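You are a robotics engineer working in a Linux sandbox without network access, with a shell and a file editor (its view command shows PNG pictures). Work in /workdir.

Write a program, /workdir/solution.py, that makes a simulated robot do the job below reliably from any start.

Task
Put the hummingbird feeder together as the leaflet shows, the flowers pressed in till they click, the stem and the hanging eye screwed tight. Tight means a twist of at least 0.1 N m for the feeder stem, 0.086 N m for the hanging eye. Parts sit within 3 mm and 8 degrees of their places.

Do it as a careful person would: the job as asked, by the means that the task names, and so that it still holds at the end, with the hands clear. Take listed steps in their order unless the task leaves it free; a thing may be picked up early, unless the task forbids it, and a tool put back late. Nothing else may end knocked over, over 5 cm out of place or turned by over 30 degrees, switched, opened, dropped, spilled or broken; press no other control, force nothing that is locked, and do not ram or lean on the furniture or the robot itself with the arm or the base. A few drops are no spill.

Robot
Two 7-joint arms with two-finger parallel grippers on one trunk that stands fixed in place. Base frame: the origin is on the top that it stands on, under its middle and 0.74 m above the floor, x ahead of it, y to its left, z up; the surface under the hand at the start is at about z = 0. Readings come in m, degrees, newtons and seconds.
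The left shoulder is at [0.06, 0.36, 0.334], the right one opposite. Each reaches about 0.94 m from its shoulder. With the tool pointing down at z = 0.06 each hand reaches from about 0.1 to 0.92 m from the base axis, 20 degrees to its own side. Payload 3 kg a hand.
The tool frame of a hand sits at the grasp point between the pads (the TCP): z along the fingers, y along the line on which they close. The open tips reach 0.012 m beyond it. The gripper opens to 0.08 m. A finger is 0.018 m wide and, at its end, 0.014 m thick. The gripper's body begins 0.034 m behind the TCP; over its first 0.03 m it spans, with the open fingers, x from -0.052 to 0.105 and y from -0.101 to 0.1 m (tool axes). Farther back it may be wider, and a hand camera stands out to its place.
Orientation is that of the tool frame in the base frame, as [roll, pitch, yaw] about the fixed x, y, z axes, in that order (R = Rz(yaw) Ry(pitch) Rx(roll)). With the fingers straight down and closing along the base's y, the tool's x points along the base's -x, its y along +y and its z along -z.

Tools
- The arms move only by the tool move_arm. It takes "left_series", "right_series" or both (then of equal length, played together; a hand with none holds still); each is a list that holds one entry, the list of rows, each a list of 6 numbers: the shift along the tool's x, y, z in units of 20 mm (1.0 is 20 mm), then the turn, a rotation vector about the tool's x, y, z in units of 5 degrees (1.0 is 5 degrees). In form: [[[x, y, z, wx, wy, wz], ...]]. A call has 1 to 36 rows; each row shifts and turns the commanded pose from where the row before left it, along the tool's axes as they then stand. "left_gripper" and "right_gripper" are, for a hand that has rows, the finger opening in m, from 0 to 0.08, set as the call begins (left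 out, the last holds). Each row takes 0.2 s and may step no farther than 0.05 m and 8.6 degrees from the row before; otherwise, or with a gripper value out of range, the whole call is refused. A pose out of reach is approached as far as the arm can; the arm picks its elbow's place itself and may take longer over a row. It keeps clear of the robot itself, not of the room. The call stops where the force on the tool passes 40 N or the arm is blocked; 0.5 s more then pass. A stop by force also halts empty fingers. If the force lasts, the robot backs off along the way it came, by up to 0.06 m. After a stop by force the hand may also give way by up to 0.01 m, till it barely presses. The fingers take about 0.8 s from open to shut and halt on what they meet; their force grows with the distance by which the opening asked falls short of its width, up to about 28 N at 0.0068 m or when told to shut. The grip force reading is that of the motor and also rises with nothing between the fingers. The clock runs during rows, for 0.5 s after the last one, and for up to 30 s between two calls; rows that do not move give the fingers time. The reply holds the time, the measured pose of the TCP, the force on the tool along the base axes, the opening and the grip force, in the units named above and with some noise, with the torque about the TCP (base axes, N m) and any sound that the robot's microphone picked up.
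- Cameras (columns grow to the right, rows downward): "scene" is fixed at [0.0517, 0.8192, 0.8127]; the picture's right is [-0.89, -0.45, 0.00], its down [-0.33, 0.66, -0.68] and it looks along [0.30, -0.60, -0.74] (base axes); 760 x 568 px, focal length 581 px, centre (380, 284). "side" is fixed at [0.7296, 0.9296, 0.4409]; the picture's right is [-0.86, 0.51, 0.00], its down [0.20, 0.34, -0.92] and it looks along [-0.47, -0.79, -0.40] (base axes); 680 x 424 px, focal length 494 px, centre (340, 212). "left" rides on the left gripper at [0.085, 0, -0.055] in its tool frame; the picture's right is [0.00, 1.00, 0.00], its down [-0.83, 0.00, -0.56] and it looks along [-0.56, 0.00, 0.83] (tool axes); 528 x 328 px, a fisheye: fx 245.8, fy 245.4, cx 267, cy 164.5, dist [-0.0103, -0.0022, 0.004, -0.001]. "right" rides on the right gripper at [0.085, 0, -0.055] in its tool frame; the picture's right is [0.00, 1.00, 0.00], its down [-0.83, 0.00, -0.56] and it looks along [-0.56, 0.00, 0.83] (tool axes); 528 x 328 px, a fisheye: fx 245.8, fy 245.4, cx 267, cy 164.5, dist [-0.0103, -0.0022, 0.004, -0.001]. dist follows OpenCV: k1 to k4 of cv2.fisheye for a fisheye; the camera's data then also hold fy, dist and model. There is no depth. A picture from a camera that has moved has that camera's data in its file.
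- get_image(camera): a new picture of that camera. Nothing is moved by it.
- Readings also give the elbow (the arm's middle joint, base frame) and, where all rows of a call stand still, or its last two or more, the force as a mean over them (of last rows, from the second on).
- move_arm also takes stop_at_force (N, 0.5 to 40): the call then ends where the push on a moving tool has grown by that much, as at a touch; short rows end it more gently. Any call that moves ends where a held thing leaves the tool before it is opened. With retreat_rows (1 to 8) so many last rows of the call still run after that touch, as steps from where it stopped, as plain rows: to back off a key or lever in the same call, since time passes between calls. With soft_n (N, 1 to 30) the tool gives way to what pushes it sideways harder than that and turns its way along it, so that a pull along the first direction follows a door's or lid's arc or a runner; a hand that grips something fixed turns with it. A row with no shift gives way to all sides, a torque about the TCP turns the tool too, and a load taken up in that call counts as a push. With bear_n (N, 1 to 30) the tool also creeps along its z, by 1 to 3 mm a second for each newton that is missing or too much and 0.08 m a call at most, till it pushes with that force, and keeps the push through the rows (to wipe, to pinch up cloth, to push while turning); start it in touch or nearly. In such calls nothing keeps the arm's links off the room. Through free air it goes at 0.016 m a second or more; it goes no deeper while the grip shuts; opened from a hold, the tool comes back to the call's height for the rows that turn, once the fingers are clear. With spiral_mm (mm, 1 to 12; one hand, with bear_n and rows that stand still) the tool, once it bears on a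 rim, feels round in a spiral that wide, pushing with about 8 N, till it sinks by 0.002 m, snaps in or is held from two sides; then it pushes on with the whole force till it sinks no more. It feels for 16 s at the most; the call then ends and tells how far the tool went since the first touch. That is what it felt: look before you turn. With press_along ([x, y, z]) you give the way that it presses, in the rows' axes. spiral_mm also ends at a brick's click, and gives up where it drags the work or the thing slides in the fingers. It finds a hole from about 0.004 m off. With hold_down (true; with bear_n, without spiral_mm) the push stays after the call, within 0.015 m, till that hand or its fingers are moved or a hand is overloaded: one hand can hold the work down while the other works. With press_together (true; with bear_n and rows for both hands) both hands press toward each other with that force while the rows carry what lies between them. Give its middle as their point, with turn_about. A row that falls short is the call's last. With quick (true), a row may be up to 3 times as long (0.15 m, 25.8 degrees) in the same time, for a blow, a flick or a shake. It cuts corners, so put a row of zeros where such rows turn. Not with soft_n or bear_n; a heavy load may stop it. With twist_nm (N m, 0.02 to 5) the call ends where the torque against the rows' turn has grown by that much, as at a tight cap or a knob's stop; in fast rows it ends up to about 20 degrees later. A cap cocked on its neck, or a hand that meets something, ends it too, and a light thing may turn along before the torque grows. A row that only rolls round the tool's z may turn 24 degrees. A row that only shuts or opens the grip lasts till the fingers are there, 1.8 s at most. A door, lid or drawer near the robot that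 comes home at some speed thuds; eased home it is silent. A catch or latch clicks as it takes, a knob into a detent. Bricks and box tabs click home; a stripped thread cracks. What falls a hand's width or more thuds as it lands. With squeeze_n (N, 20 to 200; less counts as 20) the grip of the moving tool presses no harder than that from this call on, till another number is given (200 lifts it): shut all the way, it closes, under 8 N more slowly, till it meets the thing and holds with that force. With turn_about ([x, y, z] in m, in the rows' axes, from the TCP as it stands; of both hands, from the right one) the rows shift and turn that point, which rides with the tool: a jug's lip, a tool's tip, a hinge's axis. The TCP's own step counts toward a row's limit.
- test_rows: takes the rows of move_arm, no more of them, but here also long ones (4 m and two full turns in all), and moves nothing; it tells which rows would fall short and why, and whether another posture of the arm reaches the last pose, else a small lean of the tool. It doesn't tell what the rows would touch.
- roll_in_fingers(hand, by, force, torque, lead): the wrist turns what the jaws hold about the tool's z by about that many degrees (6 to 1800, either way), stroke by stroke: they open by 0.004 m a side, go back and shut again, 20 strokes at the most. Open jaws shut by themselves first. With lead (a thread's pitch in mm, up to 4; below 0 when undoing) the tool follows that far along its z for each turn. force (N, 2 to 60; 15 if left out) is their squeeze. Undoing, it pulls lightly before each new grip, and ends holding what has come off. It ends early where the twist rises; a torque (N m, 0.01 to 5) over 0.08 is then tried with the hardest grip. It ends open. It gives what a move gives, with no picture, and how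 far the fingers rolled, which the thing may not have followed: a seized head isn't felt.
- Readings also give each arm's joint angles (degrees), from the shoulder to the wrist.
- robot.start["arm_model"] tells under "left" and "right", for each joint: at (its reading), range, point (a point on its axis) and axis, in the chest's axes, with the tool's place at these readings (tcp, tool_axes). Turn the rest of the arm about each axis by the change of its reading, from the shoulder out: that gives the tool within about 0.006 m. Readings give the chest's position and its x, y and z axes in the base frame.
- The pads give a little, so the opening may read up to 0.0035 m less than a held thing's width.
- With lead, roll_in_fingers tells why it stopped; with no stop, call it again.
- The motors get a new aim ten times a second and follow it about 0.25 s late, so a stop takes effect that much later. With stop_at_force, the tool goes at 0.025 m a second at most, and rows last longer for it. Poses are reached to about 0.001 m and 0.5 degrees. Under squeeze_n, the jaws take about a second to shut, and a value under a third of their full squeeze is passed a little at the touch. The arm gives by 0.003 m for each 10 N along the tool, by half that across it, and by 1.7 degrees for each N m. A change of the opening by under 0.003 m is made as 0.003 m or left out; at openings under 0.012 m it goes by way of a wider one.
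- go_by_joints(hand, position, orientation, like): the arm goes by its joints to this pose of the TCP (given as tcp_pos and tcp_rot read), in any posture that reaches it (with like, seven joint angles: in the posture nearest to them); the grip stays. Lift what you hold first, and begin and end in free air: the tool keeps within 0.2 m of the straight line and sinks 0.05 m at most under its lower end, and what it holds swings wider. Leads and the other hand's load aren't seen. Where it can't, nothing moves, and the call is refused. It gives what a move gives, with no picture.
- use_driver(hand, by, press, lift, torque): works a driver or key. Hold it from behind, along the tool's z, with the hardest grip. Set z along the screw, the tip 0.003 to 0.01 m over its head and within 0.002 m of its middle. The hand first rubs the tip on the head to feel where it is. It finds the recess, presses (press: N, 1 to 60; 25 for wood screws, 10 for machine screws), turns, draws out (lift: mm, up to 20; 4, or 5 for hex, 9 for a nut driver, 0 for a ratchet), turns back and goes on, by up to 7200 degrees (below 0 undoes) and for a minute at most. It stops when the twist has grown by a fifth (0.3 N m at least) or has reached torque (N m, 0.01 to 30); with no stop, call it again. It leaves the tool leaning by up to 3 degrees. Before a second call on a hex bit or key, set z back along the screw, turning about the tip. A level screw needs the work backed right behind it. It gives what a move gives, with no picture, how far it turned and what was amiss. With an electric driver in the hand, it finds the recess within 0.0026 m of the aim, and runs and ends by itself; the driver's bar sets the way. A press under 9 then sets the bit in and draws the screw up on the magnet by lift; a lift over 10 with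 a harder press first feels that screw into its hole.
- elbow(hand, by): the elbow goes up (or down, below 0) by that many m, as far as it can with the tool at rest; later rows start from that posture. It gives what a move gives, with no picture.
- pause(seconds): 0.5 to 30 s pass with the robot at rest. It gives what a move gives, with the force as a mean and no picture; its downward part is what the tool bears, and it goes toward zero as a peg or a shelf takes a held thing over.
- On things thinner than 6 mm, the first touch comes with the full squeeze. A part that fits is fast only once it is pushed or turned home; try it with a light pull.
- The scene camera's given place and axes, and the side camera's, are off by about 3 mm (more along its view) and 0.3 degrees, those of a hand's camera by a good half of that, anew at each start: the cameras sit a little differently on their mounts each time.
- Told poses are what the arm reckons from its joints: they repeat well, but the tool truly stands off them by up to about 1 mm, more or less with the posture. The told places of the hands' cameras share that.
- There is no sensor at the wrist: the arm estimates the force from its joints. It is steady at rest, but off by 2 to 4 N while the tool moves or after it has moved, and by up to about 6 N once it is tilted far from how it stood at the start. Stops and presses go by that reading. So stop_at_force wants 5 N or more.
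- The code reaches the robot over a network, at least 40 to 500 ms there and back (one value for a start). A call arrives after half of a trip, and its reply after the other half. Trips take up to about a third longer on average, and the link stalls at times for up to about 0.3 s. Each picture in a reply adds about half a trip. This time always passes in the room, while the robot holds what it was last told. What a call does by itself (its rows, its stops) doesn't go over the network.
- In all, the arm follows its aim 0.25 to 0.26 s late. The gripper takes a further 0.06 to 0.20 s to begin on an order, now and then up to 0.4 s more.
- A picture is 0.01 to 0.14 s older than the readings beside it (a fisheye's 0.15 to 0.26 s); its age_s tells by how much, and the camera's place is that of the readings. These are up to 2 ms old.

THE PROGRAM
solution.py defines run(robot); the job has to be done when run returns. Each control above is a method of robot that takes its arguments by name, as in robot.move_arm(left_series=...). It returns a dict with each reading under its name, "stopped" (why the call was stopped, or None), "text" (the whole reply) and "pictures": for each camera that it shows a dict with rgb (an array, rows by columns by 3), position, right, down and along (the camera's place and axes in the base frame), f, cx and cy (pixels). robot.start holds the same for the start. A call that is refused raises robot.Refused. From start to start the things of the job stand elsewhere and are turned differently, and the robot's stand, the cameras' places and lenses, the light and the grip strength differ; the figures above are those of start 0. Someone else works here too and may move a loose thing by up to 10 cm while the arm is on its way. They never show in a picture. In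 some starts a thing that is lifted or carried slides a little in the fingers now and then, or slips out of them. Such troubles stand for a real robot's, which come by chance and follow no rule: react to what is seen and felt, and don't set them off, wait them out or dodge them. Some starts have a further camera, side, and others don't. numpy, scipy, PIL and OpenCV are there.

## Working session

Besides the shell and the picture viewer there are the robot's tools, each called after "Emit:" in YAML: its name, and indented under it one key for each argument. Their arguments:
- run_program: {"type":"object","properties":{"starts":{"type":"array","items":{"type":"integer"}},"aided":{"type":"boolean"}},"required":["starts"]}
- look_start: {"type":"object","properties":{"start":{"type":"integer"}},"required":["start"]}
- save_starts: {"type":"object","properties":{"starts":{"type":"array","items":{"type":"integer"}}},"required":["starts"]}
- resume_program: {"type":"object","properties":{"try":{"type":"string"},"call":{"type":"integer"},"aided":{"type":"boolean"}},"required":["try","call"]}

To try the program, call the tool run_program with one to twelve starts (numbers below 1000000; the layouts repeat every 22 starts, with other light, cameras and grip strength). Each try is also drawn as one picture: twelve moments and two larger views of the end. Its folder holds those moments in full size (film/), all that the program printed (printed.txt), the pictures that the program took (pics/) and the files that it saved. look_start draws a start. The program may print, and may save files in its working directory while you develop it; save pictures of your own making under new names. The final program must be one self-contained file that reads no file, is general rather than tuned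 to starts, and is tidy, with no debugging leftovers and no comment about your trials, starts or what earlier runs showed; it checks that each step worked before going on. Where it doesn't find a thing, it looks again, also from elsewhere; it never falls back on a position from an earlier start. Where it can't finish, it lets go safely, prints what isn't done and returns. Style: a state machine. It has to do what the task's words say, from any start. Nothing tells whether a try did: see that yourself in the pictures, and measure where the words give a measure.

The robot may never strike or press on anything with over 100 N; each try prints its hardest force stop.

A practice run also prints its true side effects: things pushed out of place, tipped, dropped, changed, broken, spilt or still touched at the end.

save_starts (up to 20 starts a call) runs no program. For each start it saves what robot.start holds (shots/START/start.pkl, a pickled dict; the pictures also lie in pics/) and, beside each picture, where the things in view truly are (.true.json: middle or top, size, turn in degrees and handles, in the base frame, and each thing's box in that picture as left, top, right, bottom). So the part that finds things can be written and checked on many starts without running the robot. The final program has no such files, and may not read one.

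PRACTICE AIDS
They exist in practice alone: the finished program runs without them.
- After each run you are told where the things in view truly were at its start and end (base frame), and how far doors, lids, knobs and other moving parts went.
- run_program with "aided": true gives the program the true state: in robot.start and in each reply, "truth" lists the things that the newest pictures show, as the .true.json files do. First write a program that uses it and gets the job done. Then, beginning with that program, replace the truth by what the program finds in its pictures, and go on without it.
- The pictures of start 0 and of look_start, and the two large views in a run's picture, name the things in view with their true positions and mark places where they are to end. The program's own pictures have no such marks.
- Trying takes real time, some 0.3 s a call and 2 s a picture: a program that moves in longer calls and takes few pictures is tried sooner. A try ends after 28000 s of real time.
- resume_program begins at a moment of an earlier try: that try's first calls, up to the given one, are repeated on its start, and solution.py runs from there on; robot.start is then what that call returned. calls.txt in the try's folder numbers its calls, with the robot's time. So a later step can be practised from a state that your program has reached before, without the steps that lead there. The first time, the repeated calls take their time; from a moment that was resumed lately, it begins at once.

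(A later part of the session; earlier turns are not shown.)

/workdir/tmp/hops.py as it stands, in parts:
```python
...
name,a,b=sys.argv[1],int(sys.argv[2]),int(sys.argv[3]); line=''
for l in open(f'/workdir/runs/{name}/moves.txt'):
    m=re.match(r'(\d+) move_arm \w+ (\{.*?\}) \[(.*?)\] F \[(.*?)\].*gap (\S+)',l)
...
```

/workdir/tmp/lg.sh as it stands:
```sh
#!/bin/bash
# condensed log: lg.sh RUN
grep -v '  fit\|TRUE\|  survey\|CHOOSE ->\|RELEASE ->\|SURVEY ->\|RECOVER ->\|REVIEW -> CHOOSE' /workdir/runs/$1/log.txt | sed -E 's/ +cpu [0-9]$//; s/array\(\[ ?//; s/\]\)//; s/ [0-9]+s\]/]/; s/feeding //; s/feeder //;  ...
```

```bash
cd /workdir; for r in runs/03[1-5]_*; do grep -H "passed its limit at" $r/moves.txt | sed -E "s/runs\///; s/\/moves.txt//; s/ \[.*passed its limit at ([0-9]+) N.*/ => \1 N/" ; done | head -60
```

```text
031_start14:426 move_arm right {'stop_at_force': 10} => 40 N
031_start14:457 move_arm right {'stop_at_force': 10} => 40 N
031_start9:317 move_arm right {'stop_at_force': 10} => 40 N
031_start9:347 move_arm right {'stop_at_force': 10} => 40 N
031_start9:367 move_arm right {'stop_at_force': 10} => 40 N
031_start9:412 move_arm right {'stop_at_force': 10} => 40 N
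031_start9:417 move_arm right {'stop_at_force': 10} => 40 N
032_start7:381 move_arm left {'stop_at_force': 10} => 40 N
032_start7:384 move_arm left {} => 42 N
033_start116:138 move_arm right {'stop_at_force': 10} => 40 N
033_start127:322 move_arm left {'stop_at_force': 10} => 40 N
033_start127:356 move_arm left {'stop_at_force': 10} => 40 N
033_start127:361 move_arm left {'stop_at_force': 10} => 40 N
033_start127:370 move_arm left {'stop_at_force': 10} => 40 N
033_start127:381 move_arm left {'stop_at_force': 10} => 40 N
033_start131:374 move_arm right {'stop_at_force': 10} => 40 N
033_start131:432 move_arm right {'stop_at_force': 10} => 40 N
033_start131:443 move_arm right {'stop_at_force': 10} => 40 N
033_start131:457 move_arm right {'stop_at_force': 10} => 40 N
033_start131:467 move_arm right {'stop_at_force': 10} => 40 N
033_start131:472 move_arm right {'stop_at_force': 10} => 40 N
034_start2:55 move_arm right {'stop_at_force': 10} => 40 N
034_start20:281 move_arm right {'squeeze_n': 200, 'right_gripper': 0.0} => 40 N
035_start220:472 move_arm left {'stop_at_force': 10} => 40 N
035_start224:930 move_arm right {'right_gripper': 0.04} => 40 N
035_start229:438 move_arm left {'stop_at_force': 10} => 40 N
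035_start229:446 move_arm left {'stop_at_force': 10} => 66 N
035_start231:605 move_arm right {'stop_at_force': 10} => 40 N
035_start232:402 move_arm right {'squeeze_n': 200, 'right_gripper': 0.0} => 40 N
```

```bash
cd /workdir; tmp/lg.sh 035_start220 140; echo; tmp/lg.sh 035_start232 140
```

```text
[32] I(perch, 0.34, -0.11, 0.03, tilt 2) [41] Fright [53] A [54] In [60] ok
[69] I(perch, 0.48, -0.13, 0.01, tilt 36) [69] FETCH -> MAKE_ROOM right [69] MAKE_ROOM -> CHOOSE [76] I(perch, 0.34, -0.38, 0.01, tilt 90) [88] FETCH -> HAND_OVER left [105] HAND_OVER -> ALIGN [121] A [122] In [128] ok
[138] I(perch, 0.41, -0.38, 0.01, tilt 35) [147] Fright [161] A [162] In [168] ok
[178] I(perch, 0.48, -0.13, 0.01, tilt 35) [178] FETCH -> MAKE_ROOM right [178] MAKE_ROOM -> INSPECT [186] I(stem, 0.41, -0.17, 0.05, tilt 0) [196] FETCH -> PUT_DOWN right [202] PUT_DOWN -> INSPECT [209] INSPECT -> CHOOSE (stem, 0.56, -0.31, 0.04, tilt 0) [216] I(perch, 0.48, -0.13, 0.01, tilt 35) [230] FETCH -> PUT_DOWN left [236] PUT_DOWN -> INSPECT [242] I(perch, 0.32, 0.02, 0.01, tilt 35) [254] Fright [266] A [267] In [273] ok
[293] I(cover, 0.22, 0.37, 0.01, tilt 0) [304] Fright [304] ALIGN -> HAND_OVER [304] HAND_OVER -> PUT_DOWN [304] PUT_DOWN SETBACK there is no room to lay the cover down  [305] ALIGN -> HAND_OVER [305] HAND_OVER -> PUT_DOWN [305] PUT_DOWN SETBACK there is no room to lay the cover down  [307] SURVEY SETBACK the cover has left the fingers  [341] I(cover, 0.24, 0.37, 0.01, tilt 0) [350] Fright [362] A [363] In [369] ok
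[385] I(flower, 0.45, 0.06, 0.01, tilt 0) [394] Fright [405] A [412] In [418] ok
[425] I(flower, 0.42, -0.01, 0.01, tilt 0) [438] Fleft [451] A [485] In [491] ok
[500] I(flower, 0.18, -0.18, 0.01, tilt 180) [509] FETCH -> HAND_OVER left [526] HAND_OVER -> ALIGN [540] A [542] In [548] ok
[559] I(flower, 0.17, -0.32, 0.01, tilt 0) [559] FETCH -> MAKE_ROOM right [559] MAKE_ROOM -> CHOOSE [567] INSPECT SETBACK the flower cannot be made out  [591] INSPECT -> CHOOSE (hanging eye, 0.51, 0.48, 0.01, tilt 88) [599] I(flower, 0.17, -0.32, 0.01, tilt 0) [599] FETCH -> MAKE_ROOM right [599] MAKE_ROOM -> INSPECT [608] I(stem, 0.56, -0.31, 0.04, tilt 0) [618] FETCH SETBACK the stem has left the fingers  [651] INSPECT -> CHOOSE (hanging eye, 0.51, 0.48, 0.01, tilt 89) [659] I(flower, 0.17, -0.32, 0.01, tilt 0) [659] FETCH -> MAKE_ROOM right [659] MAKE_ROOM -> INSPECT [668] I(stem, 0.56, -0.31, 0.04, tilt 0) [680] FETCH -> RAKE right [687] RAKE -> PUT_DOWN [693] PUT_DOWN -> INSPECT [700] INSPECT -> CHOOSE (stem, 0.56, -0.31, 0.04, tilt 0) [703] INSPECT -> CHOOSE (flower, 0.26, -0.41, 0.01, tilt 0) [703] CHOOSE SETBACK no flower is to be seen  [738] INSPECT -> CHOOSE (hanging eye, 0.51, 0.48, 0.01, tilt 89) [746] I(flower, 0.17, -0.32, 0.01, tilt 0) [746] FETCH -> MAKE_ROOM right [746] MAKE_ROOM -> INSPECT [755] I(stem, 0.56, -0.31, 0.04, tilt 0) [767] FETCH -> RAKE right [776] RAKE -> PUT_DOWN [777] PUT_DOWN SETBACK the stem has left the fingers  [813] I(flower, 0.15, -0.26, 0.01, tilt 34) [825] Fright [837] A [839] In [845] ok
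[862] I(stem, 0.56, -0.36, 0.04, tilt 0) [871] Fright [887] A [888] INSERT -> START_THREAD [897] START_THREAD -> RELEASE [968] SCREW -> TIGHTEN [994] TIGHTEN -> CHECK_SCREW [1000] CHECK_SCREW -> CHOOSE [1015] I(rain guard, 0.41, 0.35, 0.04, tilt 0) [1026] Fleft [1039] A [1040] In [1046] ok
[1064] INSPECT -> CHOOSE (ant moat, 0.29, 0.54, 0.01, tilt 0) [1070] I(bead, 0.46, 0.54, 0.01, tilt 0) [1079] Fleft [1091] A [1092] In [1098] ok
[1117] I(ant moat, 0.29, 0.54, 0.01, tilt 0) [1126] Fleft [1139] A [1140] In [1146] ok
[1162] I(hanging eye, 0.51, 0.48, 0.01, tilt 88) [1171] FETCH -> HAND_OVER left [1172] HAND_OVER SETBACK the hanging eye has left the fingers  [1196] I(hanging eye, 0.61, 0.42, 0.01, tilt 93) [1205] FETCH -> PUT_DOWN left [1212] PUT_DOWN -> INSPECT [1218] I(hanging eye, 0.43, 0.17, 0.01, tilt 112) [1230] FETCH -> HAND_OVER right [1247] HAND_OVER -> ALIGN [1261] A [1262] INSERT -> START_THREAD [1271] START_THREAD -> RELEASE [1362] SCREW -> TIGHTEN [1392] TIGHTEN -> CHECK_SCREW [1398] CHECK_SCREW -> CHOOSE [1406] FINISH -> DONE 

[34] I(perch, 0.18, -0.38, 0.01, tilt 36) [34] FETCH -> MAKE_ROOM None [34] MAKE_ROOM -> CHOOSE [44] I(perch, 0.47, -0.51, 0.01, tilt 90) [55] FETCH -> HAND_OVER right [55] HAND_OVER -> PUT_DOWN [62] PUT_DOWN -> INSPECT [68] I(perch, 0.47, -0.16, 0.01, tilt 90) [78] FETCH -> HAND_OVER right [95] HAND_OVER -> ALIGN [107] A [108] In [114] ok
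[122] I(perch, 0.12, -0.46, 0.01, tilt 36) [122] FETCH -> MAKE_ROOM left [122] MAKE_ROOM -> CHOOSE [128] I(perch, 0.3 , -0.71, 0.01, tilt 35) [138] Fright [151] A [152] In [158] ok
[165] I(perch, 0.18, -0.38, 0.01, tilt 37) [165] FETCH -> MAKE_ROOM right [165] MAKE_ROOM -> INSPECT [175] I(stem, 0.41, -0.47, 0.05, tilt 0) [185] FETCH -> RAKE right [194] RAKE -> PUT_DOWN [200] PUT_DOWN -> INSPECT [207] INSPECT -> CHOOSE (stem, 0.56, -0.61, 0.04, tilt 0) [214] I(perch, 0.17, -0.45, 0.02, tilt 100) [221] FETCH SETBACK the fingers missed the perch  [255] I(perch, 0.17, -0.44, 0.01, tilt 36) [255] FETCH -> MAKE_ROOM right [255] MAKE_ROOM -> INSPECT [262] I(stem, 0.56, -0.61, 0.04, tilt 0) [271] FETCH -> RAKE right [279] RAKE -> PUT_DOWN [286] PUT_DOWN -> INSPECT [293] INSPECT -> CHOOSE (stem, 0.56, -0.67, 0.04, tilt 1) [297] INSPECT -> CHOOSE (perch, 0.14, -0.56, 0.01, tilt 0) [303] I(perch, 0.13, -0.52, 0.01, tilt 36) [313] Fright [329] A [330] In [336] ok
[348] I(perch, 0.12, -0.46, 0.01, tilt 34) [348] FETCH -> MAKE_ROOM right [348] MAKE_ROOM -> INSPECT [355] I(stem, 0.56, -0.67, 0.04, tilt 0) [364] FETCH -> RAKE right [373] RAKE -> PUT_DOWN [380] PUT_DOWN -> INSPECT [387] INSPECT -> CHOOSE (stem, 0.56, -0.61, 0.04, tilt 1) [394] I(perch, 0.19, -0.46, 0.01, tilt 37) [403] FETCH -> PUT_DOWN right [403] REFUSED go_by_joints was refused: it found no way there; nothing moved right [ 24.3 4.9 -27.3 167.5 148.8 -18.2 57.6] [ 22. 2. -13. 15 [403] REFUSED go_by_joints was refused: it found no way there; nothing moved right [ 24.3 4.9 -27.3 167.5 148.8 -18.2 57.6] [ 22. -6. -13. 1 [403] REFUSED go_by_joints was refused: it found no way there; nothing moved right [ 24.3 4.9 -27.3 167.5 148.8 -18.2 57.6] [ -3. -7. -26. 1 [403] REFUSED go_by_joints was refused: it found no way there; nothing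 moved right [ 24.3 4.9 -27.3 167.5 148.8 -18.2 57.6] [ 44. -1. -0. 15 [403] PUT_DOWN SETBACK the right arm has no way for its next move  [403] REFUSED go_by_joints was refused: it found no way there; nothing moved right [ 24.3 4.9 -27.3 167.5 148.8 -18.2 57.6] [ 40. 2. -30. 15 [403] REFUSED go_by_joints was refused: it found no way there; nothing moved right [ 24.3 4.9 -27.3 167.5 148.8 -18.2 57.6] [ 38. -7. -28. 1 [403] REFUSED go_by_joints was refused: it found no way there; nothing moved right [ 24.3 4.9 -27.3 167.5 148.8 -18.2 57.6] [ 10. -6. -38. 1 [403] REFUSED go_by_joints was refused: it found no way there; nothing moved right [ 24.3 4.9 -27.3 167.5 148.8 -18.2 57.6] [ 67. -2. -21. 1 [403] PUT_DOWN SETBACK the right arm has no way for its next move  [404] ALIGN -> HAND_OVER [404] HAND_OVER -> PUT_DOWN [404] REFUSED go_by_joints was refused: it found no way there; nothing moved right [ 23.7 -3.6 -27.5 168.3 148.2 -25.8 56.4] [ 2. -3. 7. 156 [404] REFUSED go_by_joints was refused: it found no way there; nothing moved right [ 23.7 -3.6 -27.5 168.3 148.2 -25.8 56.4] [ 2. -9. 6. 154 [404] REFUSED go_by_joints was refused: it found no way there; nothing moved right [ 23.7 -3.6 -27.5 168.3 148.2 -25.8 56.4] [-12. -10. -15. [404] REFUSED go_by_joints was refused: it found no way there; nothing moved right [ 23.7 -3.6 -27.5 168.3 148.2 -25.8 56.4] [ -5. 5. 24. 15 [404] PUT_DOWN SETBACK the right arm has no way for its next move  [405] REFUSED go_by_joints was refused: it found no way there; nothing moved right [ 13.9 -11. -18.7 168.2 150.5 -32.9 52. ] [-12. -15. -5.  [405] REFUSED go_by_joints was refused: it found no way there; nothing moved right [ 13.9 -11. -18.7 168.2 150.5 -32.9 52. ] [-12. -14. -5.  [405] REFUSED go_by_joints was refused: it found no way there; nothing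 moved right [ 13.9 -11. -18.7 168.2 150.5 -32.9 52. ] [ 1. -11. -12.  [405] REFUSED go_by_joints was refused: it found no way there; nothing moved right [ 13.9 -11. -18.7 168.2 150.5 -32.9 52. ] [ -3. -17. -13. [405] REFUSED go_by_joints was refused: it found no way there; nothing moved right [ 13.9 -11. -18.7 168.2 150.5 -32.9 52. ] [-12. -15. -5.  [405] REFUSED go_by_joints was refused: it found no way there; nothing moved right [ 13.9 -11. -18.7 168.2 150.5 -32.9 52. ] [-12. -14. -5.  [405] REFUSED go_by_joints was refused: it found no way there; nothing moved right [ 13.9 -11. -18.7 168.2 150.5 -32.9 52. ] [ 1. -11. -12.  [405] REFUSED go_by_joints was refused: it found no way there; nothing moved right [ 13.9 -11. -18.7 168.2 150.5 -32.9 52. ] [ -3. -17. -13. [405] SURVEY SETBACK the right arm has no way for its next move  [406] REFUSED go_by_joints was refused: it found no way there; nothing moved right [-28. -13.3 17.7 166.3 163.7 -32.9 33.1] [ 45. -1. -39. 1 [406] REFUSED go_by_joints was refused: it found no way there; nothing moved right [-28. -13.3 17.7 166.3 163.7 -32.9 33.1] [ 53. 6. -50. 15 [406] REFUSED go_by_joints was refused: it found no way there; nothing moved right [-28. -13.3 17.7 166.3 163.7 -32.9 33.1] [ 66. 3. -57. 13 [413] PUT_DOWN -> INSPECT [419] I(perch, 0.48, -0.16, 0.01, tilt 36) [431] Fleft [443] A [444] In [450] ok
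[451] REVIEW SETBACK the arms find no place to look
from  [486] I(cover, 0.21, -0.01, 0.01, tilt 0) [498] Fleft [510] A [511] In [517] ok
[518] REVIEW SETBACK the arms find no place to look
from  [551] I(flower, 0.36, -0.11, 0.01, tilt 0) [562] Fleft [576] A [578] In [584] ok
[596] I(flower, 0.5 , -0.47, 0.01, tilt 0) [605] Fright [617] A [619] In [625] ok
[636] I(flower, 0.22, -0.55, 0.01, tilt 55) [648] FETCH -> PUT_DOWN right [655] PUT_DOWN -> INSPECT [661] I(flower, 0.29, 0.02, 0.01, tilt 35) [673] Fleft [684] A [714] In [720] ok
[727] INSPECT -> CHOOSE (hanging eye, 0.42, 0.17, 0.01, tilt 91) [735] I(flower, 0.17, -0.64, 0.01, tilt 0) [744] Fright [757] A [759] In [765] ok
[784] I(stem, 0.56, -0.61, 0.04, tilt 0) [793] Fright [810] A [811] INSERT -> START_THREAD [820] START_THREAD -> RELEASE [890] SCREW -> TIGHTEN [918] TIGHTEN -> CHECK_SCREW [924] CHECK_SCREW -> CHOOSE [939] I(rain guard, 0.45, 0. , 0.04, tilt 0) [948] Fright [961] A [962] In [968] ok
[985] INSPECT -> CHOOSE (ant moat, 0.31, 0.17, 0.01, tilt 0) [991] I(bead, 0.47, 0.23, 0.01, tilt 0) [1000] Fright [1011] A [1012] In [1018] ok
[1034] I(ant moat, 0.31, 0.17, 0.01, tilt 0) [1043] Fright [1055] A [1056] In [1062] ok
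[1079] I(hanging eye, 0.42, 0.17, 0.01, tilt 93) [1088] FETCH -> HAND_OVER right [1098] HAND_OVER SETBACK the fingers met something at the hanging eye  [1103] ALIGN -> HAND_OVER [1121] HAND_OVER -> ALIGN [1135] A [1136] INSERT -> START_THREAD [1145] START_THREAD -> RELEASE [1247] SCREW -> TIGHTEN [1273] TIGHTEN -> CHECK_SCREW [1278] CHECK_SCREW -> CHOOSE [1286] FINISH -> DONE 
```

```bash
cd /workdir; cat src/m_rig.py src/f_plan.py
```

```text
# --------------------------------------------------------------------------------------------
# The arms in the room: safe moves and looks
# --------------------------------------------------------------------------------------------

PARKING = {"left": (0.3, 0.58), "right": (0.3, -0.58)}
AS_TAKEN, SLID = (0.8, 0.8, 0.6, 0.6, 0.6, 3), (2, 0.5, 2, 0.8, 6, 3)


def overlook(x, y, yaw=0):
    """The tool pose whose camera looks down on this place from high up."""
    return (shift(x, y, 0.46) @ turn(2, yaw) @ turn(1, CAMERA_SLANT - 5) @ DOWN
            @ pose(-CAMERA_MOUNT[:3, 3]))


class Load:
    """A thing in a hand, its pose in the tool frame now and as it was taken, and the opening that
    held it at first."""

    def __init__(self, thing, T, width):
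        self.thing, self.T, self.taken, self.width = thing, T, T, width
        self.setbacks = 0

    def body(self):
        return self.thing.part.shape, self.T

    def expect(self, tool, T, sigma):
        """A fit that expects the thing at this pose in the tool frame. The spin of a part that is
        nearly round is never well known."""
        part = self.thing.part
        fit = Fit(part.shape, tool @ T, sigma, tool[:3, :3])
        if 0 < part.period < 360:
            fit.stiffness[3:, 3:] @= np.eye(3) - 0.85 * np.outer(fit.T[:3, 2], fit.T[:3, 2])
        return fit

    def fit(self, tool):
        """A fit that expects the thing to sit in the fingers as it was taken."""
        fit = self.expect(tool, self.taken, AS_TAKEN)
        fit.T = tool @ self.T
        return fit


class Rig:
    def __init__(self, robot):
        self.arms, self.world = Arms(robot), World()
        self.load = dict.fromkeys(HANDS)
        self.shunned = {hand: [] for hand in HANDS}
        self.failed_grips, self.layings = [], []
        self.parking = {}
        for hand in HANDS:
            options = postures(hand, overlook(*PARKING[hand]))
            self.parking[hand] = Reach(options[np.argmin(posture_cost(options))], 0.0)

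    def hand_bodies(self, hand):
        T, load = self.arms.tool(hand), self.load[hand]
        return hand_shapes(T, self.arms.opening(hand)) + (
            [(load.body()[0], T @ load.T)] if load else [])

    def space(self, hand, without=(), other_joints=None, other_opening=WIDE_OPEN):
        """The room for this arm, with the other one as it stands, or in the given posture."""
        other = OTHER[hand]
        if other_joints is None:
            other_joints, bodies = self.arms.joints(other), self.hand_bodies(other)
        else:
            bodies = hand_shapes(tool_pose(other, other_joints), other_opening)
        return Space(hand, self.world.obstacles(without), self.world.wall,
                     robot_balls(other, other_joints, WIDE_OPEN)[0], bodies)

    def own_space(self, hand, without=()):
        """The room for this arm once the other one is parked."""
        return self.space(hand, without, self.parking[OTHER[hand]].joints)

    def dislike(self, hand):
        """A cost for postures like those to which no way was found."""
        return lambda joints: sum(5.0 * (np.abs(joints - bad).max(axis=1) < 30)
                                  for bad in self.shunned[hand])

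    def reach(self, space, start, ends=(), opening=WIDE_OPEN, load=None, **options):
        return find_reach(space, self.arms.joints(space.hand), start, list(ends), opening, load,
                          self.dislike(space.hand), **options)

    def viewpoint(self, space, point, choices, screens, penalty=None):
        return find_view(space, self.arms.joints(space.hand), point, choices, screens, penalty,
                         self.dislike(space.hand))

    def try_travel(self, hand, reach):
        """Goes through free air to the posture of the reach; tells whether there was a way."""
        arms, load = self.arms, self.load[hand]
        if np.abs(reach.joints - arms.joints(hand)).max() < 1:
            return True
        refused = []
        while len(refused) < 4:
            route = find_route(self.space(hand), arms.joints(hand), reach.joints,
                               arms.opening(hand), load and load.body(), refused)
            if route is None:
                break
            for goal in route:
                leg = np.array([arms.joints(hand), goal])
                if not all(self.swing(hand, joints) for joints in short_legs(hand, *leg)):
                    refused.append(leg)
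                    break
            else:
                return True
        self.shunned[hand].append(reach.joints)
        return False

    def travel(self, hand, reach):
        if reach is None or not self.try_travel(hand, reach):
            raise NoWay(f"the {hand} arm has no way for its next move")

    def swing(self, hand, joints):
        """Goes to the posture by the joints; tells whether the robot agreed to."""
        if not self.arms.swing(hand, joints):
            return False
        self.check_hold(hand)
        if self.arms.reply["stopped"]:
            raise Setback(f"the {hand} arm was stopped: {self.arms.reply['stopped']}")
        return True

    def check_hold(self, hand):
        load = self.load[hand]
        if load and self.arms.opening(hand) < min(0.4 * load.width, 2 * MM):
            self.load[hand] = None
            raise Setback(f"the {load.thing.part.name} has left the fingers")

    def is_parked(self, hand):
        return gap_between(self.arms.tool(hand), overlook(*PARKING[hand]))[0] < 0.01

    def park(self, hand):
        """Takes the arm out of the way; if the other one blocks it, that one goes first."""
        if not self.is_parked(hand) and not self.try_travel(hand, self.parking[hand]):
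            self.travel(OTHER[hand], self.parking[OTHER[hand]])
            self.travel(hand, self.parking[hand])

    def look(self, hand):
        """A picture of that hand's camera, taken at rest."""
        arms, other = self.arms, OTHER[hand]
        picture = arms.picture(hand)
        blockers = [(PALM_BODY, arms.tool(hand)), (PALM, arms.tool(other)), *FIXTURES,
                    *((FINGER_SHADOW, arms.tool(h) @ F)
                      for h in HANDS for F in finger_poses(arms.opening(h)))]
        balls = np.concatenate([robot_balls(h, arms.joints(h), WIDE_OPEN)[0] for h in HANDS])
        return View(picture, arms.tool(hand) @ arms.mount[hand], blockers, balls)


# --------------------------------------------------------------------------------------------
# Postures and ways
# --------------------------------------------------------------------------------------------

TRAVEL_GAP = 0.02


def between(A, B, step=0.02, turn_step=8.0):
    """The poses along the straight way from A to B, without A."""
    distance, degrees = gap_between(A, B)
    count = int(max(distance / step, degrees / turn_step)) + 1
    return [blend(A, B, k / count) for k in range(1, count + 1)]


def posture_cost(joints):
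    """Low for postures that are far from the joints' limits and from a flip of the wrist."""
    return (0.002 * np.maximum(25 - joint_margin(joints), 0) ** 2
            + 0.003 * np.maximum(20 - joints[..., 5], 0) ** 2
            + 0.006 * np.abs(joints[..., 2]) + 0.003 * np.abs(joints[..., 4])
            + 0.02 * np.maximum(np.abs(joints[..., 4]) - 100, 0)
            + 0.01 * np.maximum(np.abs(joints[..., 0]) - 90, 0))


class Reach:
    """The posture in which the arm starts on a straight way, and what it costs."""

    def __init__(self, joints, cost):
        self.joints, self.cost = joints, cost


def find_reach(space, now, start, ends, opening, load=None, extra_cost=None, least=0.004):
    """A posture at the start pose, in free air, from which the tool can go straight through the
    end poses. None if there is none."""
    options = postures(space.hand, start)
    if not len(options):
        return None
    cost = posture_cost(options) + 0.003 * np.abs(options - now).max(axis=1)
    if extra_cost:
        cost += extra_cost(options)
    order = np.argsort(cost)[:60]
    options, cost = options[order], cost[order]
    gap = space.arm_gap(options, opening, load)
    crowding = space.crowding(np.linspace(options, (options + now) / 2, 3)).max(axis=0)
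    cost += np.where(gap > least, 20 * np.maximum(0.03 - gap, 0) + crowding, np.inf)
    poses = [T for A, B in zip([start] + ends, ends) for T in between(A, B, 0.03, 15)]
    for _ in range(4):
        best = np.argmin(cost)
        if np.isinf(cost[best]):
            break
        if not poses:
            return Reach(options[best], cost[best])
        track = follow(space.hand, options[best], poses)
        if track is not None and space.arm_gap(track, opening, whole=False).min() > 0.004:
            return Reach(options[best], cost[best] + posture_cost(track).max())
        cost[np.abs(options - options[best]).max(axis=1) < 15] = np.inf
    return None


def find_route(space, start, goal, opening, load=None, refused=()):
    """Postures that lead from start to goal in free air, the goal last, without the legs that
    the robot has refused. None if there are none."""
    hand, random = space.hand, np.random.default_rng(0)
    ends = np.array([start, goal])
    end_gaps = space.arm_gap(ends, opening, load)

    def free(a, b):
        count = int(np.abs(b - a).max() / 2.5) + 2
        steps = np.linspace(a, b, count)
        near = np.abs(steps[:, None] - ends).max(axis=2)
        needed = np.minimum(TRAVEL_GAP, (end_gaps - 0.003 + 0.001 * near).min(axis=1))
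        return not is_refused(a, b) and all(
            (space.arm_gap(steps[k::4], opening, load) > needed[k::4]).all()
            for k in (2, 0, 1, 3) if k < count)

    def is_refused(a, b):
        return any(np.abs(leg - pair).max() < 15 for leg in refused for pair in ([a, b], [b, a]))

    def raised(joints):
        T = tool_pose(hand, joints)
        track = follow(hand, joints, [moved(T, UP * z) for z in np.arange(0.03, 0.31, 0.03)])
        return [] if track is None else [q for q in track[2::3] if elbow_is_up(q)]

    if free(start, goal):
        return [goal]
    trees = [[[end]] + [[end, q] for q in raised(end) if free(end, q)] for end in ends]
    pairs = sorted(((a, b) for a in trees[0] for b in trees[1]), key=lambda p: len(p[0] + p[1]))
    way = next((a + b[::-1] for a, b in pairs if free(a[-1], b[-1])), None)
    for attempt in range(300):
        if way:
            break
        side = attempt % 2
        aim = np.clip((start + goal) / 2 + random.normal(0, 25 + attempt / 6, 7),
                      JOINT_RANGE[:, 0] + 10, JOINT_RANGE[:, 1] - 10)
        branch = min(trees[side], key=lambda path: np.linalg.norm(path[-1] - aim))
        aim = branch[-1] + (aim - branch[-1]) * min(1, 40 / np.abs(aim - branch[-1]).max())
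        if elbow_is_up(aim) and aim[5] > 0 and free(branch[-1], aim):
            trees[side].append(branch + [aim])
            other = min(trees[1 - side], key=lambda path: np.linalg.norm(path[-1] - aim))
            if free(aim, other[-1]):
                way = (branch + [aim] + other[::-1])[::1 - 2 * side]
    if not way:
        return None
    route, at = [], 0
    while at < len(way) - 1:
        at = next((k for k in range(len(way) - 1, at + 1, -1) if free(way[at], way[k])), at + 1)
        route.append(way[at])
    return route


def short_legs(hand, start, goal):
    """Cuts a move of the joints into legs on which the tool strays little from a straight line."""
    points = tool_pose(hand, np.linspace(start, goal, 11))[:, :3, 3]
    stray = np.linalg.norm(points - np.linspace(points[0], points[-1], 11), axis=1).max()
    if stray < 0.12 and min(points[0, 2], points[-1, 2]) - points[:, 2].min() < 0.03:
        return [goal]
    middle = (start + goal) / 2
    return short_legs(hand, start, middle) + short_legs(hand, middle, goal)


def viewing_pose(point, distance, yaw, slant):
    """The tool pose whose camera sees the point from that far, on a line that leans from the
    vertical by slant and runs along yaw. The tool stays nearer to upright than that line."""
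    off_centre = np.clip(0.5 * (slant - CAMERA_SLANT), -14, 14)
    R = turn(2, yaw) @ turn(1, CAMERA_SLANT + off_centre - slant) @ DOWN
    line = (turn(2, yaw) @ turn(1, -slant))[:3, 2]
    return moved(R, point + distance * line - apply(R, CAMERA_MOUNT[:3, 3]))


def find_view(space, now, point, choices, screens, penalty=None, extra_cost=None):
    """A posture from which the camera sees the point past the screens (shape, pose). The choices
    are (distance, slant, cost); penalty rates the camera's place."""
    options = []
    for distance, slant, cost in choices:
        for yaw in range(0, 360, 20):
            T = viewing_pose(point, distance, yaw, slant)
            eye = apply(T, CAMERA_MOUNT[:3, 3])
            options.append((cost + (penalty(eye) if penalty else 0), T, eye))
    best = None
    for cost, T, eye in sorted(options, key=lambda option: option[0]):
        if np.isinf(cost) or (best and cost + 0.3 > best.cost):
            break
        sight = as_balls(np.linspace(eye, point + 0.012 * unit(eye - point), 50), 0.0)
        clear = min(shape_gap(sight, FIXTURES + screens), ball_gap(sight, space.other_arm))
        if clear < 0 or space.room_gap(carried(T, PALM_BALLS)) < TRAVEL_GAP:
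            continue
        cost += 60 * max(0.012 - clear, 0)
        reach = find_reach(space, now, T, [], WIDE_OPEN, None, extra_cost, least=0.015)
        if reach and (best is None or reach.cost + cost < best.cost):
            best = Reach(reach.joints, reach.cost + cost)
    return best
```

```bash
cd /workdir; cat src/n_choose.py
```

```text
# --------------------------------------------------------------------------------------------
# Choosing grips, seats and meeting places
# --------------------------------------------------------------------------------------------

STANDOFF = 0.07
HOVER = 0.04
WITHDRAW = 0.045
PINCH_LEANS = [(0, 0), (-22, 0), (22, 0), (-40, 0), (40, 0), (-55, 0),
               *product((0, -25, -48), (-14, 14))]
MEETING_POINTS = [(0.44, 0.0, 0.33), (0.5, 0.0, 0.39)]


class Plan:
    """A hand, the posture in which it starts, its opening, and what else a move needs."""

    def __init__(self, hand, reach, cost, opening, **more):
        self.hand, self.reach, self.cost, self.opening = hand, reach, cost, opening
        self.__dict__.update(more)


def shoulder(hand):
    return sided(hand, pose(SHOULDER))[:2, 3]


def openings(width):
    """The openings with which to come at something this wide, and their costs."""
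    return [(round(min(width + 2 * slack * MM, WIDE_OPEN), 4), cost)
            for slack, cost in ((8, 0.0), (4.5, 0.15), (2.5, 0.45))]


def way_in(T):
    return np.array([T @ shift(z=-back) for back in (0, 0.012, 0.03)])


def own_gap(part, poses, opening):
    return shape_gap(carried(poses, hand_skin(round(opening, 4))), [(part.shape, np.eye(4))]).min()


@lru_cache(maxsize=None)
def is_sound(part, grip):
    """Whether the fingers get to this grip and shut without meeting the part elsewhere."""
    return (own_gap(part, way_in(grip.T), openings(grip.width)[-1][0]) > 0
            and own_gap(part, grip.T, grip.width + 1.2 * MM) > 0)


def pinches(thing):
    """Grips from all sides above that catch whatever of the part comes between the pads."""
    shape, found = thing.part.shape, []
    cloud = apply(thing.T, shape.cloud)
    cores = thinned(np.array([shape.middle] + [solid.middle for solid in shape.solids]), 0.012)
    for core, yaw, (pitch, roll) in product(cores, range(0, 360, 15), PINCH_LEANS):
        T = pose(apply(thing.T, core)) @ turn(2, yaw) @ turn(1, pitch) @ turn(0, roll) @ DOWN
        tips = apply(T, [(x, y, 0.012) for x in (-0.009, 0.009) for y in (-0.032, 0.032)])
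        T = T @ shift(z=min(0, (tips[:, 2].min() - cloud[:, 2].min() - 2 * MM) / -T[2, 2]))
        local = apply(inv(T), cloud)
        local = local[(np.abs(local[:, 0]) < 9.5 * MM) & (local[:, 2] < 12 * MM)]
        if len(local) < 30:
            continue
        low, high = local[:, 1].min(), local[:, 1].max()
        a, b = (local[np.abs(local[:, 1] - y) < 0.5 * MM].mean(axis=0) for y in (low, high))
        skew = angle(b - a, (0, 1, 0))
        if skew < 35 and max(a[2], b[2]) < 10 * MM and high - low < 0.06:
            found.append(Grip(inv(thing.T) @ T @ shift(y=(low + high) / 2), round(high - low, 3),
                              0.02 * skew + 30 * max(abs(a[0]), abs(b[0])), False, 3 * MM))
    return found


def as_takeable(space, thing, grip):
    """The grip as it can be taken where the thing lies, as (added cost, grip, opening), or None."""
    last, narrowest = grip.backed(grip.spare), openings(grip.width)[-1][0]
    if space.hand_gap([thing.T @ last.T], narrowest)[0] < 0 or not is_sound(thing.part, grip):
        return None
    variants = [(grip.backed(by), opening, cost) for opening, cost in openings(grip.width)
                for by in np.linspace(0, grip.spare, 4)]
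    for variant, opening, cost in sorted(variants, key=lambda v: v[0].cost + v[2]):
        gap = space.hand_gap(way_in(thing.T @ variant.T), opening).min()
        if gap > 1.0 * MM:
            return variant.cost - grip.cost + cost + 80 * max(0.004 - gap, 0), variant, opening
    return None


def ranked_grips(rig, thing, candidates):
    """The grips from above as (cost, cost of the best posture, hand, grip), the handiest first.
    Those like one that has failed come last."""
    found = []
    for grip in candidates:
        T = thing.T @ grip.T
        if T[2, 2] > -0.3 or apply(T, PALM.corners)[:, 2].min() < 0 or shoulder_gap(T) < 0:
            continue
        for hand in HANDS:
            failures = sum(hand == other and np.less(gap_between(T, F), (0.015, 25)).all()
                           for other, F in rig.failed_grips)
            found.append((grip.cost + 0.3 * (angle(T[:3, 2], -UP) / 45) ** 2 + 2 * failures,
                          posture_cost(postures(hand, T, step=10)).min(initial=np.inf), hand, grip))
    return sorted((option for option in found if option[1] < np.inf),
                  key=lambda option: option[0] + 2 * option[1])


def lifted(T, rise=0.07):
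    return moved(T, UP * rise)


def ways_onward(rig, thing):
    """What can be done with the thing once it is taken, the best first: (the planner for that,
    a function that gives the grips, how many grips are enough to compare)."""
    every = thing.part.grips
    fitting = [grip for grip in every if grip.fitting]
    ways = [(plan_sweep, lambda: fitting[::4], 1) if rig.world.stuck
            else (plan_seat, lambda: fitting, 6)]
    if thing.T[2, 2] < 0.5 or not thing.small or rig.layings:
        ways.append((plan_meeting, lambda: every, 2))
    return ways + [(plan_laying, lambda: every + pinches(thing) if thing.small else every, 4)]


def plan_fetch(rig, step, thing):
    """The best way to take the thing: to seat it at once, or else to hand it over, or else to
    lay it down in the open; the stem may serve as a rake. The plan's onward tells which."""
    spaces = {hand: rig.own_space(hand, [thing]) for hand in HANDS}
    on_feeder = np.linalg.norm((thing.centre - rig.world.basin[:3, 3])[:2]) < 0.02
    best, rise = None, max(0.07, on_feeder * (step.depth + 0.02))
    for number, (onward, candidates, enough) in enumerate(ways_onward(rig, thing)):
        tried = 0
        for cost, posture, hand, grip in ranked_grips(rig, thing, candidates()):
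            cost += 3 * number + 2 * len(rig.layings) * (onward is plan_laying)
            if tried > (enough if best and best.cost < 6 + 3 * number else 30) or (
                    best and cost + 2 * posture + 0.8 > best.cost):
                break
            room = as_takeable(spaces[hand], thing, grip)
            if room is None:
                continue
            cost, grip, opening = cost + room[0], *room[1:]
            T = thing.T @ grip.T
            reach = rig.reach(spaces[hand], T @ shift(z=-STANDOFF), [T, lifted(T, rise)])
            if reach is None or (best and cost + reach.cost + 0.5 > best.cost):
                continue
            tried += 1
            then = onward(rig, step, hand, Load(thing, inv(grip.T), grip.width))
            if then and (best is None or cost + reach.cost + then.cost < best.cost):
                best = Plan(hand, reach, cost + reach.cost + then.cost, opening, grip=grip,
                            onward=onward, rise=rise)
        if best and best.cost < 6 + 3 * number:
            break
    return best


def release_pose(rig, step, seat, load, space):
    """How far above its seat the part has to be let go, and with which opening; None if the
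    hand finds no room there."""
    for slide in np.arange(0, step.part.slide + MM, 3 * MM):
        T = moved(seat @ inv(load.T), UP * slide)
        for opening, cost in openings(load.width)[1:]:
            gap = space.hand_gap(way_in(T), opening).min()
            if gap > 0.3 * MM and space.hand_gap([T], round(load.width, 4))[0] > 0.3 * MM:
                return slide, opening, cost + 25 * slide + 40 * max(0.004 - gap, 0)
    return None


def plan_seat(rig, step, hand, load):
    """The best free place and spin at which this hand can seat its load."""
    world, space = rig.world, rig.own_space(hand, [load.thing])
    base = world.base(step)
    places = [place @ spin for place in world.free_places(step) for spin in step.spins]
    natural = turn(2, heading(base[:2, 3] - shoulder(hand))) @ DOWN
    from_watcher = unit(base[:2, 3] - shoulder(OTHER[hand]))
    places.sort(key=lambda place: gap_between(base @ place @ inv(load.T), natural)[1])
    best, tried = None, 0
    for place in places[::max(1, len(places) // 24)]:
        release = release_pose(rig, step, base @ place, load, space)
        if release is None:
            continue
        slide, opening, cost = release
        T = base @ place @ inv(load.T)
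        end = moved(T, UP * slide)
        cost += 1.5 * max(T[:2, 2] @ from_watcher - 0.2, 0)
        reach = rig.reach(space, moved(T, UP * (step.depth + HOVER)),
                          [end, end @ shift(z=-WITHDRAW)], load.width, load.body())
        if reach:
            tried += 1
            if best is None or cost + reach.cost < best.cost:
                best = Plan(hand, reach, cost + reach.cost, opening, place=place, slide=slide)
            if tried > 3:
                break
    return best


def second_grips(load):
    """The fitting grips that another hand can take on a held part, as (cost, grip, opening)."""
    part, found = load.thing.part, []
    first = inv(load.T)
    loose = round(load.width + 9 * MM, 4)
    holder = hand_shapes(first, load.width) + [
        body for T in way_in(first) for body in hand_shapes(T, loose)]
    for grip in sorted(part.grips, key=lambda grip: grip.cost):
        if grip.fitting and angle(grip.T[:3, 2], first[:3, 2]) > 60 and grip.cost < 0.2:
            grip, opening = grip.backed(1 * MM), openings(grip.width)[1][0]
            gap = shape_gap(carried(way_in(grip.T), hand_skin(opening)), holder).min()
            if gap > 1.0 * MM and shape_gap(carried(grip.T, PALM_BALLS), holder) > -0.01:
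                found.append((grip.cost + 100 * max(0.004 - gap, 0), grip, opening))
    return sorted(found, key=lambda option: option[0])


def plan_meeting(rig, step, giver, load):
    """Where both hands meet, and how the other one takes the part so that it can seat it."""
    taker, best, tried = OTHER[giver], None, 0
    spaces = {hand: rig.own_space(hand, [load.thing]) for hand in HANDS}
    onward = plan_laying if rig.world.stuck else plan_seat
    across = np.array([0.0, 1.0 if giver == "right" else -1.0, 0.0])
    for cost, grip, opening in second_grips(load)[:12]:
        seat = onward(rig, step, taker, Load(load.thing, inv(grip.T), grip.width))
        if seat is None:
            continue
        first, second = inv(load.T)[:3, 2], grip.T[:3, 2]
        pair = frame(grip.T[:3, 3], first - second, first + second + 1e-3 * grip.T[:3, 0])
        for point, swing in product(MEETING_POINTS, range(0, 360, 45)):
            if abs(wrap(swing - 45)) > 45 and angle(first, second) < 140:
                continue
            part_pose = frame(point, across, turn(1, -swing)[:3, :3] @ -UP) @ inv(pair)
            give, take = part_pose @ inv(load.T), part_pose @ grip.T
            giving = rig.reach(spaces[giver], give, [give @ shift(z=-STANDOFF)], load.width,
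                               load.body(), least=0.015)
            if giving is None or (best and cost + seat.cost + giving.cost > best.cost):
                continue
            space = rig.space(taker, [load.thing], giving.joints, load.width)
            taking = rig.reach(space, take @ shift(z=-STANDOFF), [take], opening)
            total = taking and cost + seat.cost + giving.cost + taking.cost
            if taking and (best is None or total < best.cost):
                best = Plan(taker, taking, total, opening, grip=grip, giving=giving)
        tried += 1
        if best and tried > 1:
            break
    return best


def elbow_room(space, xy, radius):
    """How much room is left at these places round a thing of that radius, and a hand above it."""
    rooms = [shape_gap(np.column_stack([xy, np.tile((z, needed), (len(xy), 1))])[:, None],
                       FIXTURES + space.obstacles) for z, needed in ((0.01, radius), (0.12, 0.06))]
    return np.minimum(*rooms)


def plan_laying(rig, step, hand, load):
    """A new place in the open where this hand can lay its load down, and where the other hand
    gets to it too."""
    world, space, shape = rig.world, rig.own_space(hand, [load.thing]), load.thing.part.shape
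    xy = np.mgrid[0.2:0.56:0.03, world.ends[0] + 0.12:world.ends[1] - 0.12:0.03].reshape(2, -1).T
    room = elbow_room(space, xy, shape.radius)
    own, other = (np.linalg.norm(xy - shoulder(h), axis=1) for h in (hand, OTHER[hand]))
    costs = (-30 * room + 4 * np.abs(own - 0.45) + np.linalg.norm(xy - load.thing.centre[:2], axis=1)
             + 8 * np.maximum(other - 0.66, 0) * (not world.stuck)
             + sum(np.linalg.norm(xy - place, axis=1) < 0.05 for place in rig.layings))
    as_taken = load.thing.T @ inv(load.T)
    for index, attitude in product(np.argsort(costs)[:8], (as_taken, DOWN)):
        if room[index] < 5 * MM or attitude[2, 2] > -0.3:
            continue
        for spin in (0, 90, -90, 180):
            T = turn(2, heading(xy[index] - shoulder(hand)) + spin - heading(-attitude[:, 0]))
            T = T @ attitude
            T = moved(T, np.append(xy[index] - apply(T @ load.T, shape.middle)[:2], 0))
            opening = openings(load.width)[1][0]
            lowest = min(apply(T @ load.T, shape.corners)[:, 2].min(),
                         apply(T, hand_skin(opening)[:, :3])[:, 2].min() - 2 * MM)
            T = moved(T, UP * (1.5 * MM - lowest))
            reach = space.hand_gap(way_in(T), opening).min() > 0 and rig.reach(
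                space, lifted(T), [T, T @ shift(z=-WITHDRAW)], load.width, load.body())
            if reach and reach.cost < 3:
                return Plan(hand, reach, reach.cost, opening, T=T)
    return None


def pushes(space, thing):
    """The straight pushes that take the thing to where there is more room for a hand, the best
    first, as (the room gained, the direction, the length)."""
    lengths, radius = np.arange(0, 0.131, 0.01), 0.8 * thing.part.shape.radius
    found = []
    for direction in range(0, 360, 15):
        xy = thing.centre[:2] + np.outer(lengths, turn(2, direction)[:2, 0])
        room = elbow_room(space, xy, radius)
        free = np.logical_and.accumulate(room > min(room[0], 0) - 2 * MM)
        ease = np.minimum.reduce([room + 0.025, xy[:, 0] - 0.06, *(
            np.linalg.norm(xy - shoulder(hand), axis=1) - 0.14 for hand in HANDS)])
        gains = (ease - ease[0] - 0.05 * lengths) * free
        found.append((gains.max(), direction, lengths[np.argmax(gains)]))
    return sorted((push for push in found if push[0] > 0.01), reverse=True)


def plan_sweep(rig, step, hand, load):
    """How the hand can push the stuck thing into the open with the nut of the stem that it holds."""
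    thing = rig.world.stuck
    space, best = rig.own_space(hand, [load.thing, thing]), None
    cloud = apply(thing.T, thing.part.shape.cloud) - thing.centre
    rake = as_balls(thinned(STEM.cloud, 4 * MM), 0)
    outward = heading(thing.centre[:2] - shoulder(hand))
    for gain, direction, length in pushes(space, thing)[:8]:
        way = turn(2, direction)[:3, 0]
        nut = (thing.centre + way * ((cloud @ way).min() - 0.02)) * (1, 1, 0)
        for lean, side, spin in product((25, 42), (0, -35, 35, -70, 70), SIDES):
            cost = 40 * (0.07 - gain) + lean / 45 * (1 + max(turn(2, outward + side)[:3, 0] @ way, 0))
            if best and cost + 0.5 > best.cost:
                continue
            start = (pose(nut + UP * (4 + 13 * np.sin(np.radians(lean))) * MM)
                     @ turn(2, outward + side) @ turn(1, lean) @ turn(2, spin))
            ends = [start, moved(start, way * (length + 0.008))]
            first, last = (T @ inv(load.T) for T in ends)
            if (min(space.room_gap(carried(np.array(between(*ends)), rake)).min(),
                    space.room_gap(carried(start, rake), [thing.body()])) < 3 * MM
                    or space.hand_gap(between(first, last), round(load.width, 4)).min() < 5 * MM):
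                continue
            reach = rig.reach(space, lifted(first), [first, last, lifted(last)], load.width,
                              load.body())
            if reach and (best is None or cost + reach.cost < best.cost):
                best = Plan(hand, reach, cost + reach.cost, None, first=first, last=last,
                            goal=thing.centre + way * length)
    return best


def cramping(xy):
    """By how much these places are too close to the robot for working all round the feeder."""
    lacks = [0.3 - np.linalg.norm(xy - shoulder(hand), axis=-1) for hand in HANDS]
    return np.maximum(np.max([*lacks, 0.22 - np.linalg.norm(xy, axis=-1)], axis=0), 0)


def plan_slide(rig):
    """How a hand can slide the basin by its post, straight to a less cramped place."""
    world, basin = rig.world, Thing((BASINS,), rig.world.basin)
    feeder = [BASIN, *world.seated]
    outline = apply(basin.T, thinned(np.concatenate(
        [BASIN.cloud, *(apply(place, PERCH.cloud) for place in STEPS[0].places)]), 0.01))
    lengths = np.arange(0, 0.121, 0.01)
    ways = turn(2, np.arange(0, 360, 10))[:, None, :3, 0] * lengths[:, None]
    room = shape_gap(as_balls(outline, 0) + np.insert(ways, 3, 0, axis=-1)[:, :, None],
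                     FIXTURES + world.obstacles(feeder))
    free = np.logical_and.accumulate(room > min(room[0, 0], 0.02) - 2 * MM, axis=1)
    lacks = cramping(basin.T[:2, 3] + ways[..., :2])
    gains = (lacks[0, 0] - lacks - 0.4 * lengths) * free
    if gains.max() < 0.01:
        return None
    way, plans = ways.reshape(-1, 3)[np.argmax(gains)], []
    spaces = {hand: rig.own_space(hand, feeder) for hand in HANDS}
    for cost, _, hand, grip in ranked_grips(rig, basin, BASINS.grips)[:16]:
        T, opening = basin.T @ grip.T, openings(grip.width)[0][0]
        ends = [T, moved(T, way), moved(T, way) @ shift(z=-WITHDRAW)]
        reach = spaces[hand].hand_gap(between(*ends[:2]), opening).min() > 3 * MM and rig.reach(
            spaces[hand], T @ shift(z=-STANDOFF), ends)
        if reach:
            plans.append(Plan(hand, reach, cost + reach.cost, opening, grip=grip, way=way))
    return min(plans, key=lambda plan: plan.cost, default=None)


def plan_turning(rig, thing, candidates):
    """The best way to get hold of a part on its thread, with room to turn it some way."""
    spaces = {hand: rig.own_space(hand, [thing]) for hand in HANDS}
    best, tried = None, 0
    for cost, _, hand, grip in ranked_grips(rig, thing, candidates):
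        room = as_takeable(spaces[hand], thing, grip)
        T = thing.T @ grip.T
        way = [T, wound(T, thing.T[:3, 3], 70)]
        reach = room and spaces[hand].hand_gap(between(*way), room[2]).min() > 0 and rig.reach(
            spaces[hand], T @ shift(z=-STANDOFF), way)
        if reach:
            tried += 1
            cost += room[0] + reach.cost + 0.5 * rig.is_parked(hand)
            if best is None or cost < best.cost:
                best = Plan(hand, reach, cost, room[2], grip=grip)
            if tried > 7:
                break
    return best
```

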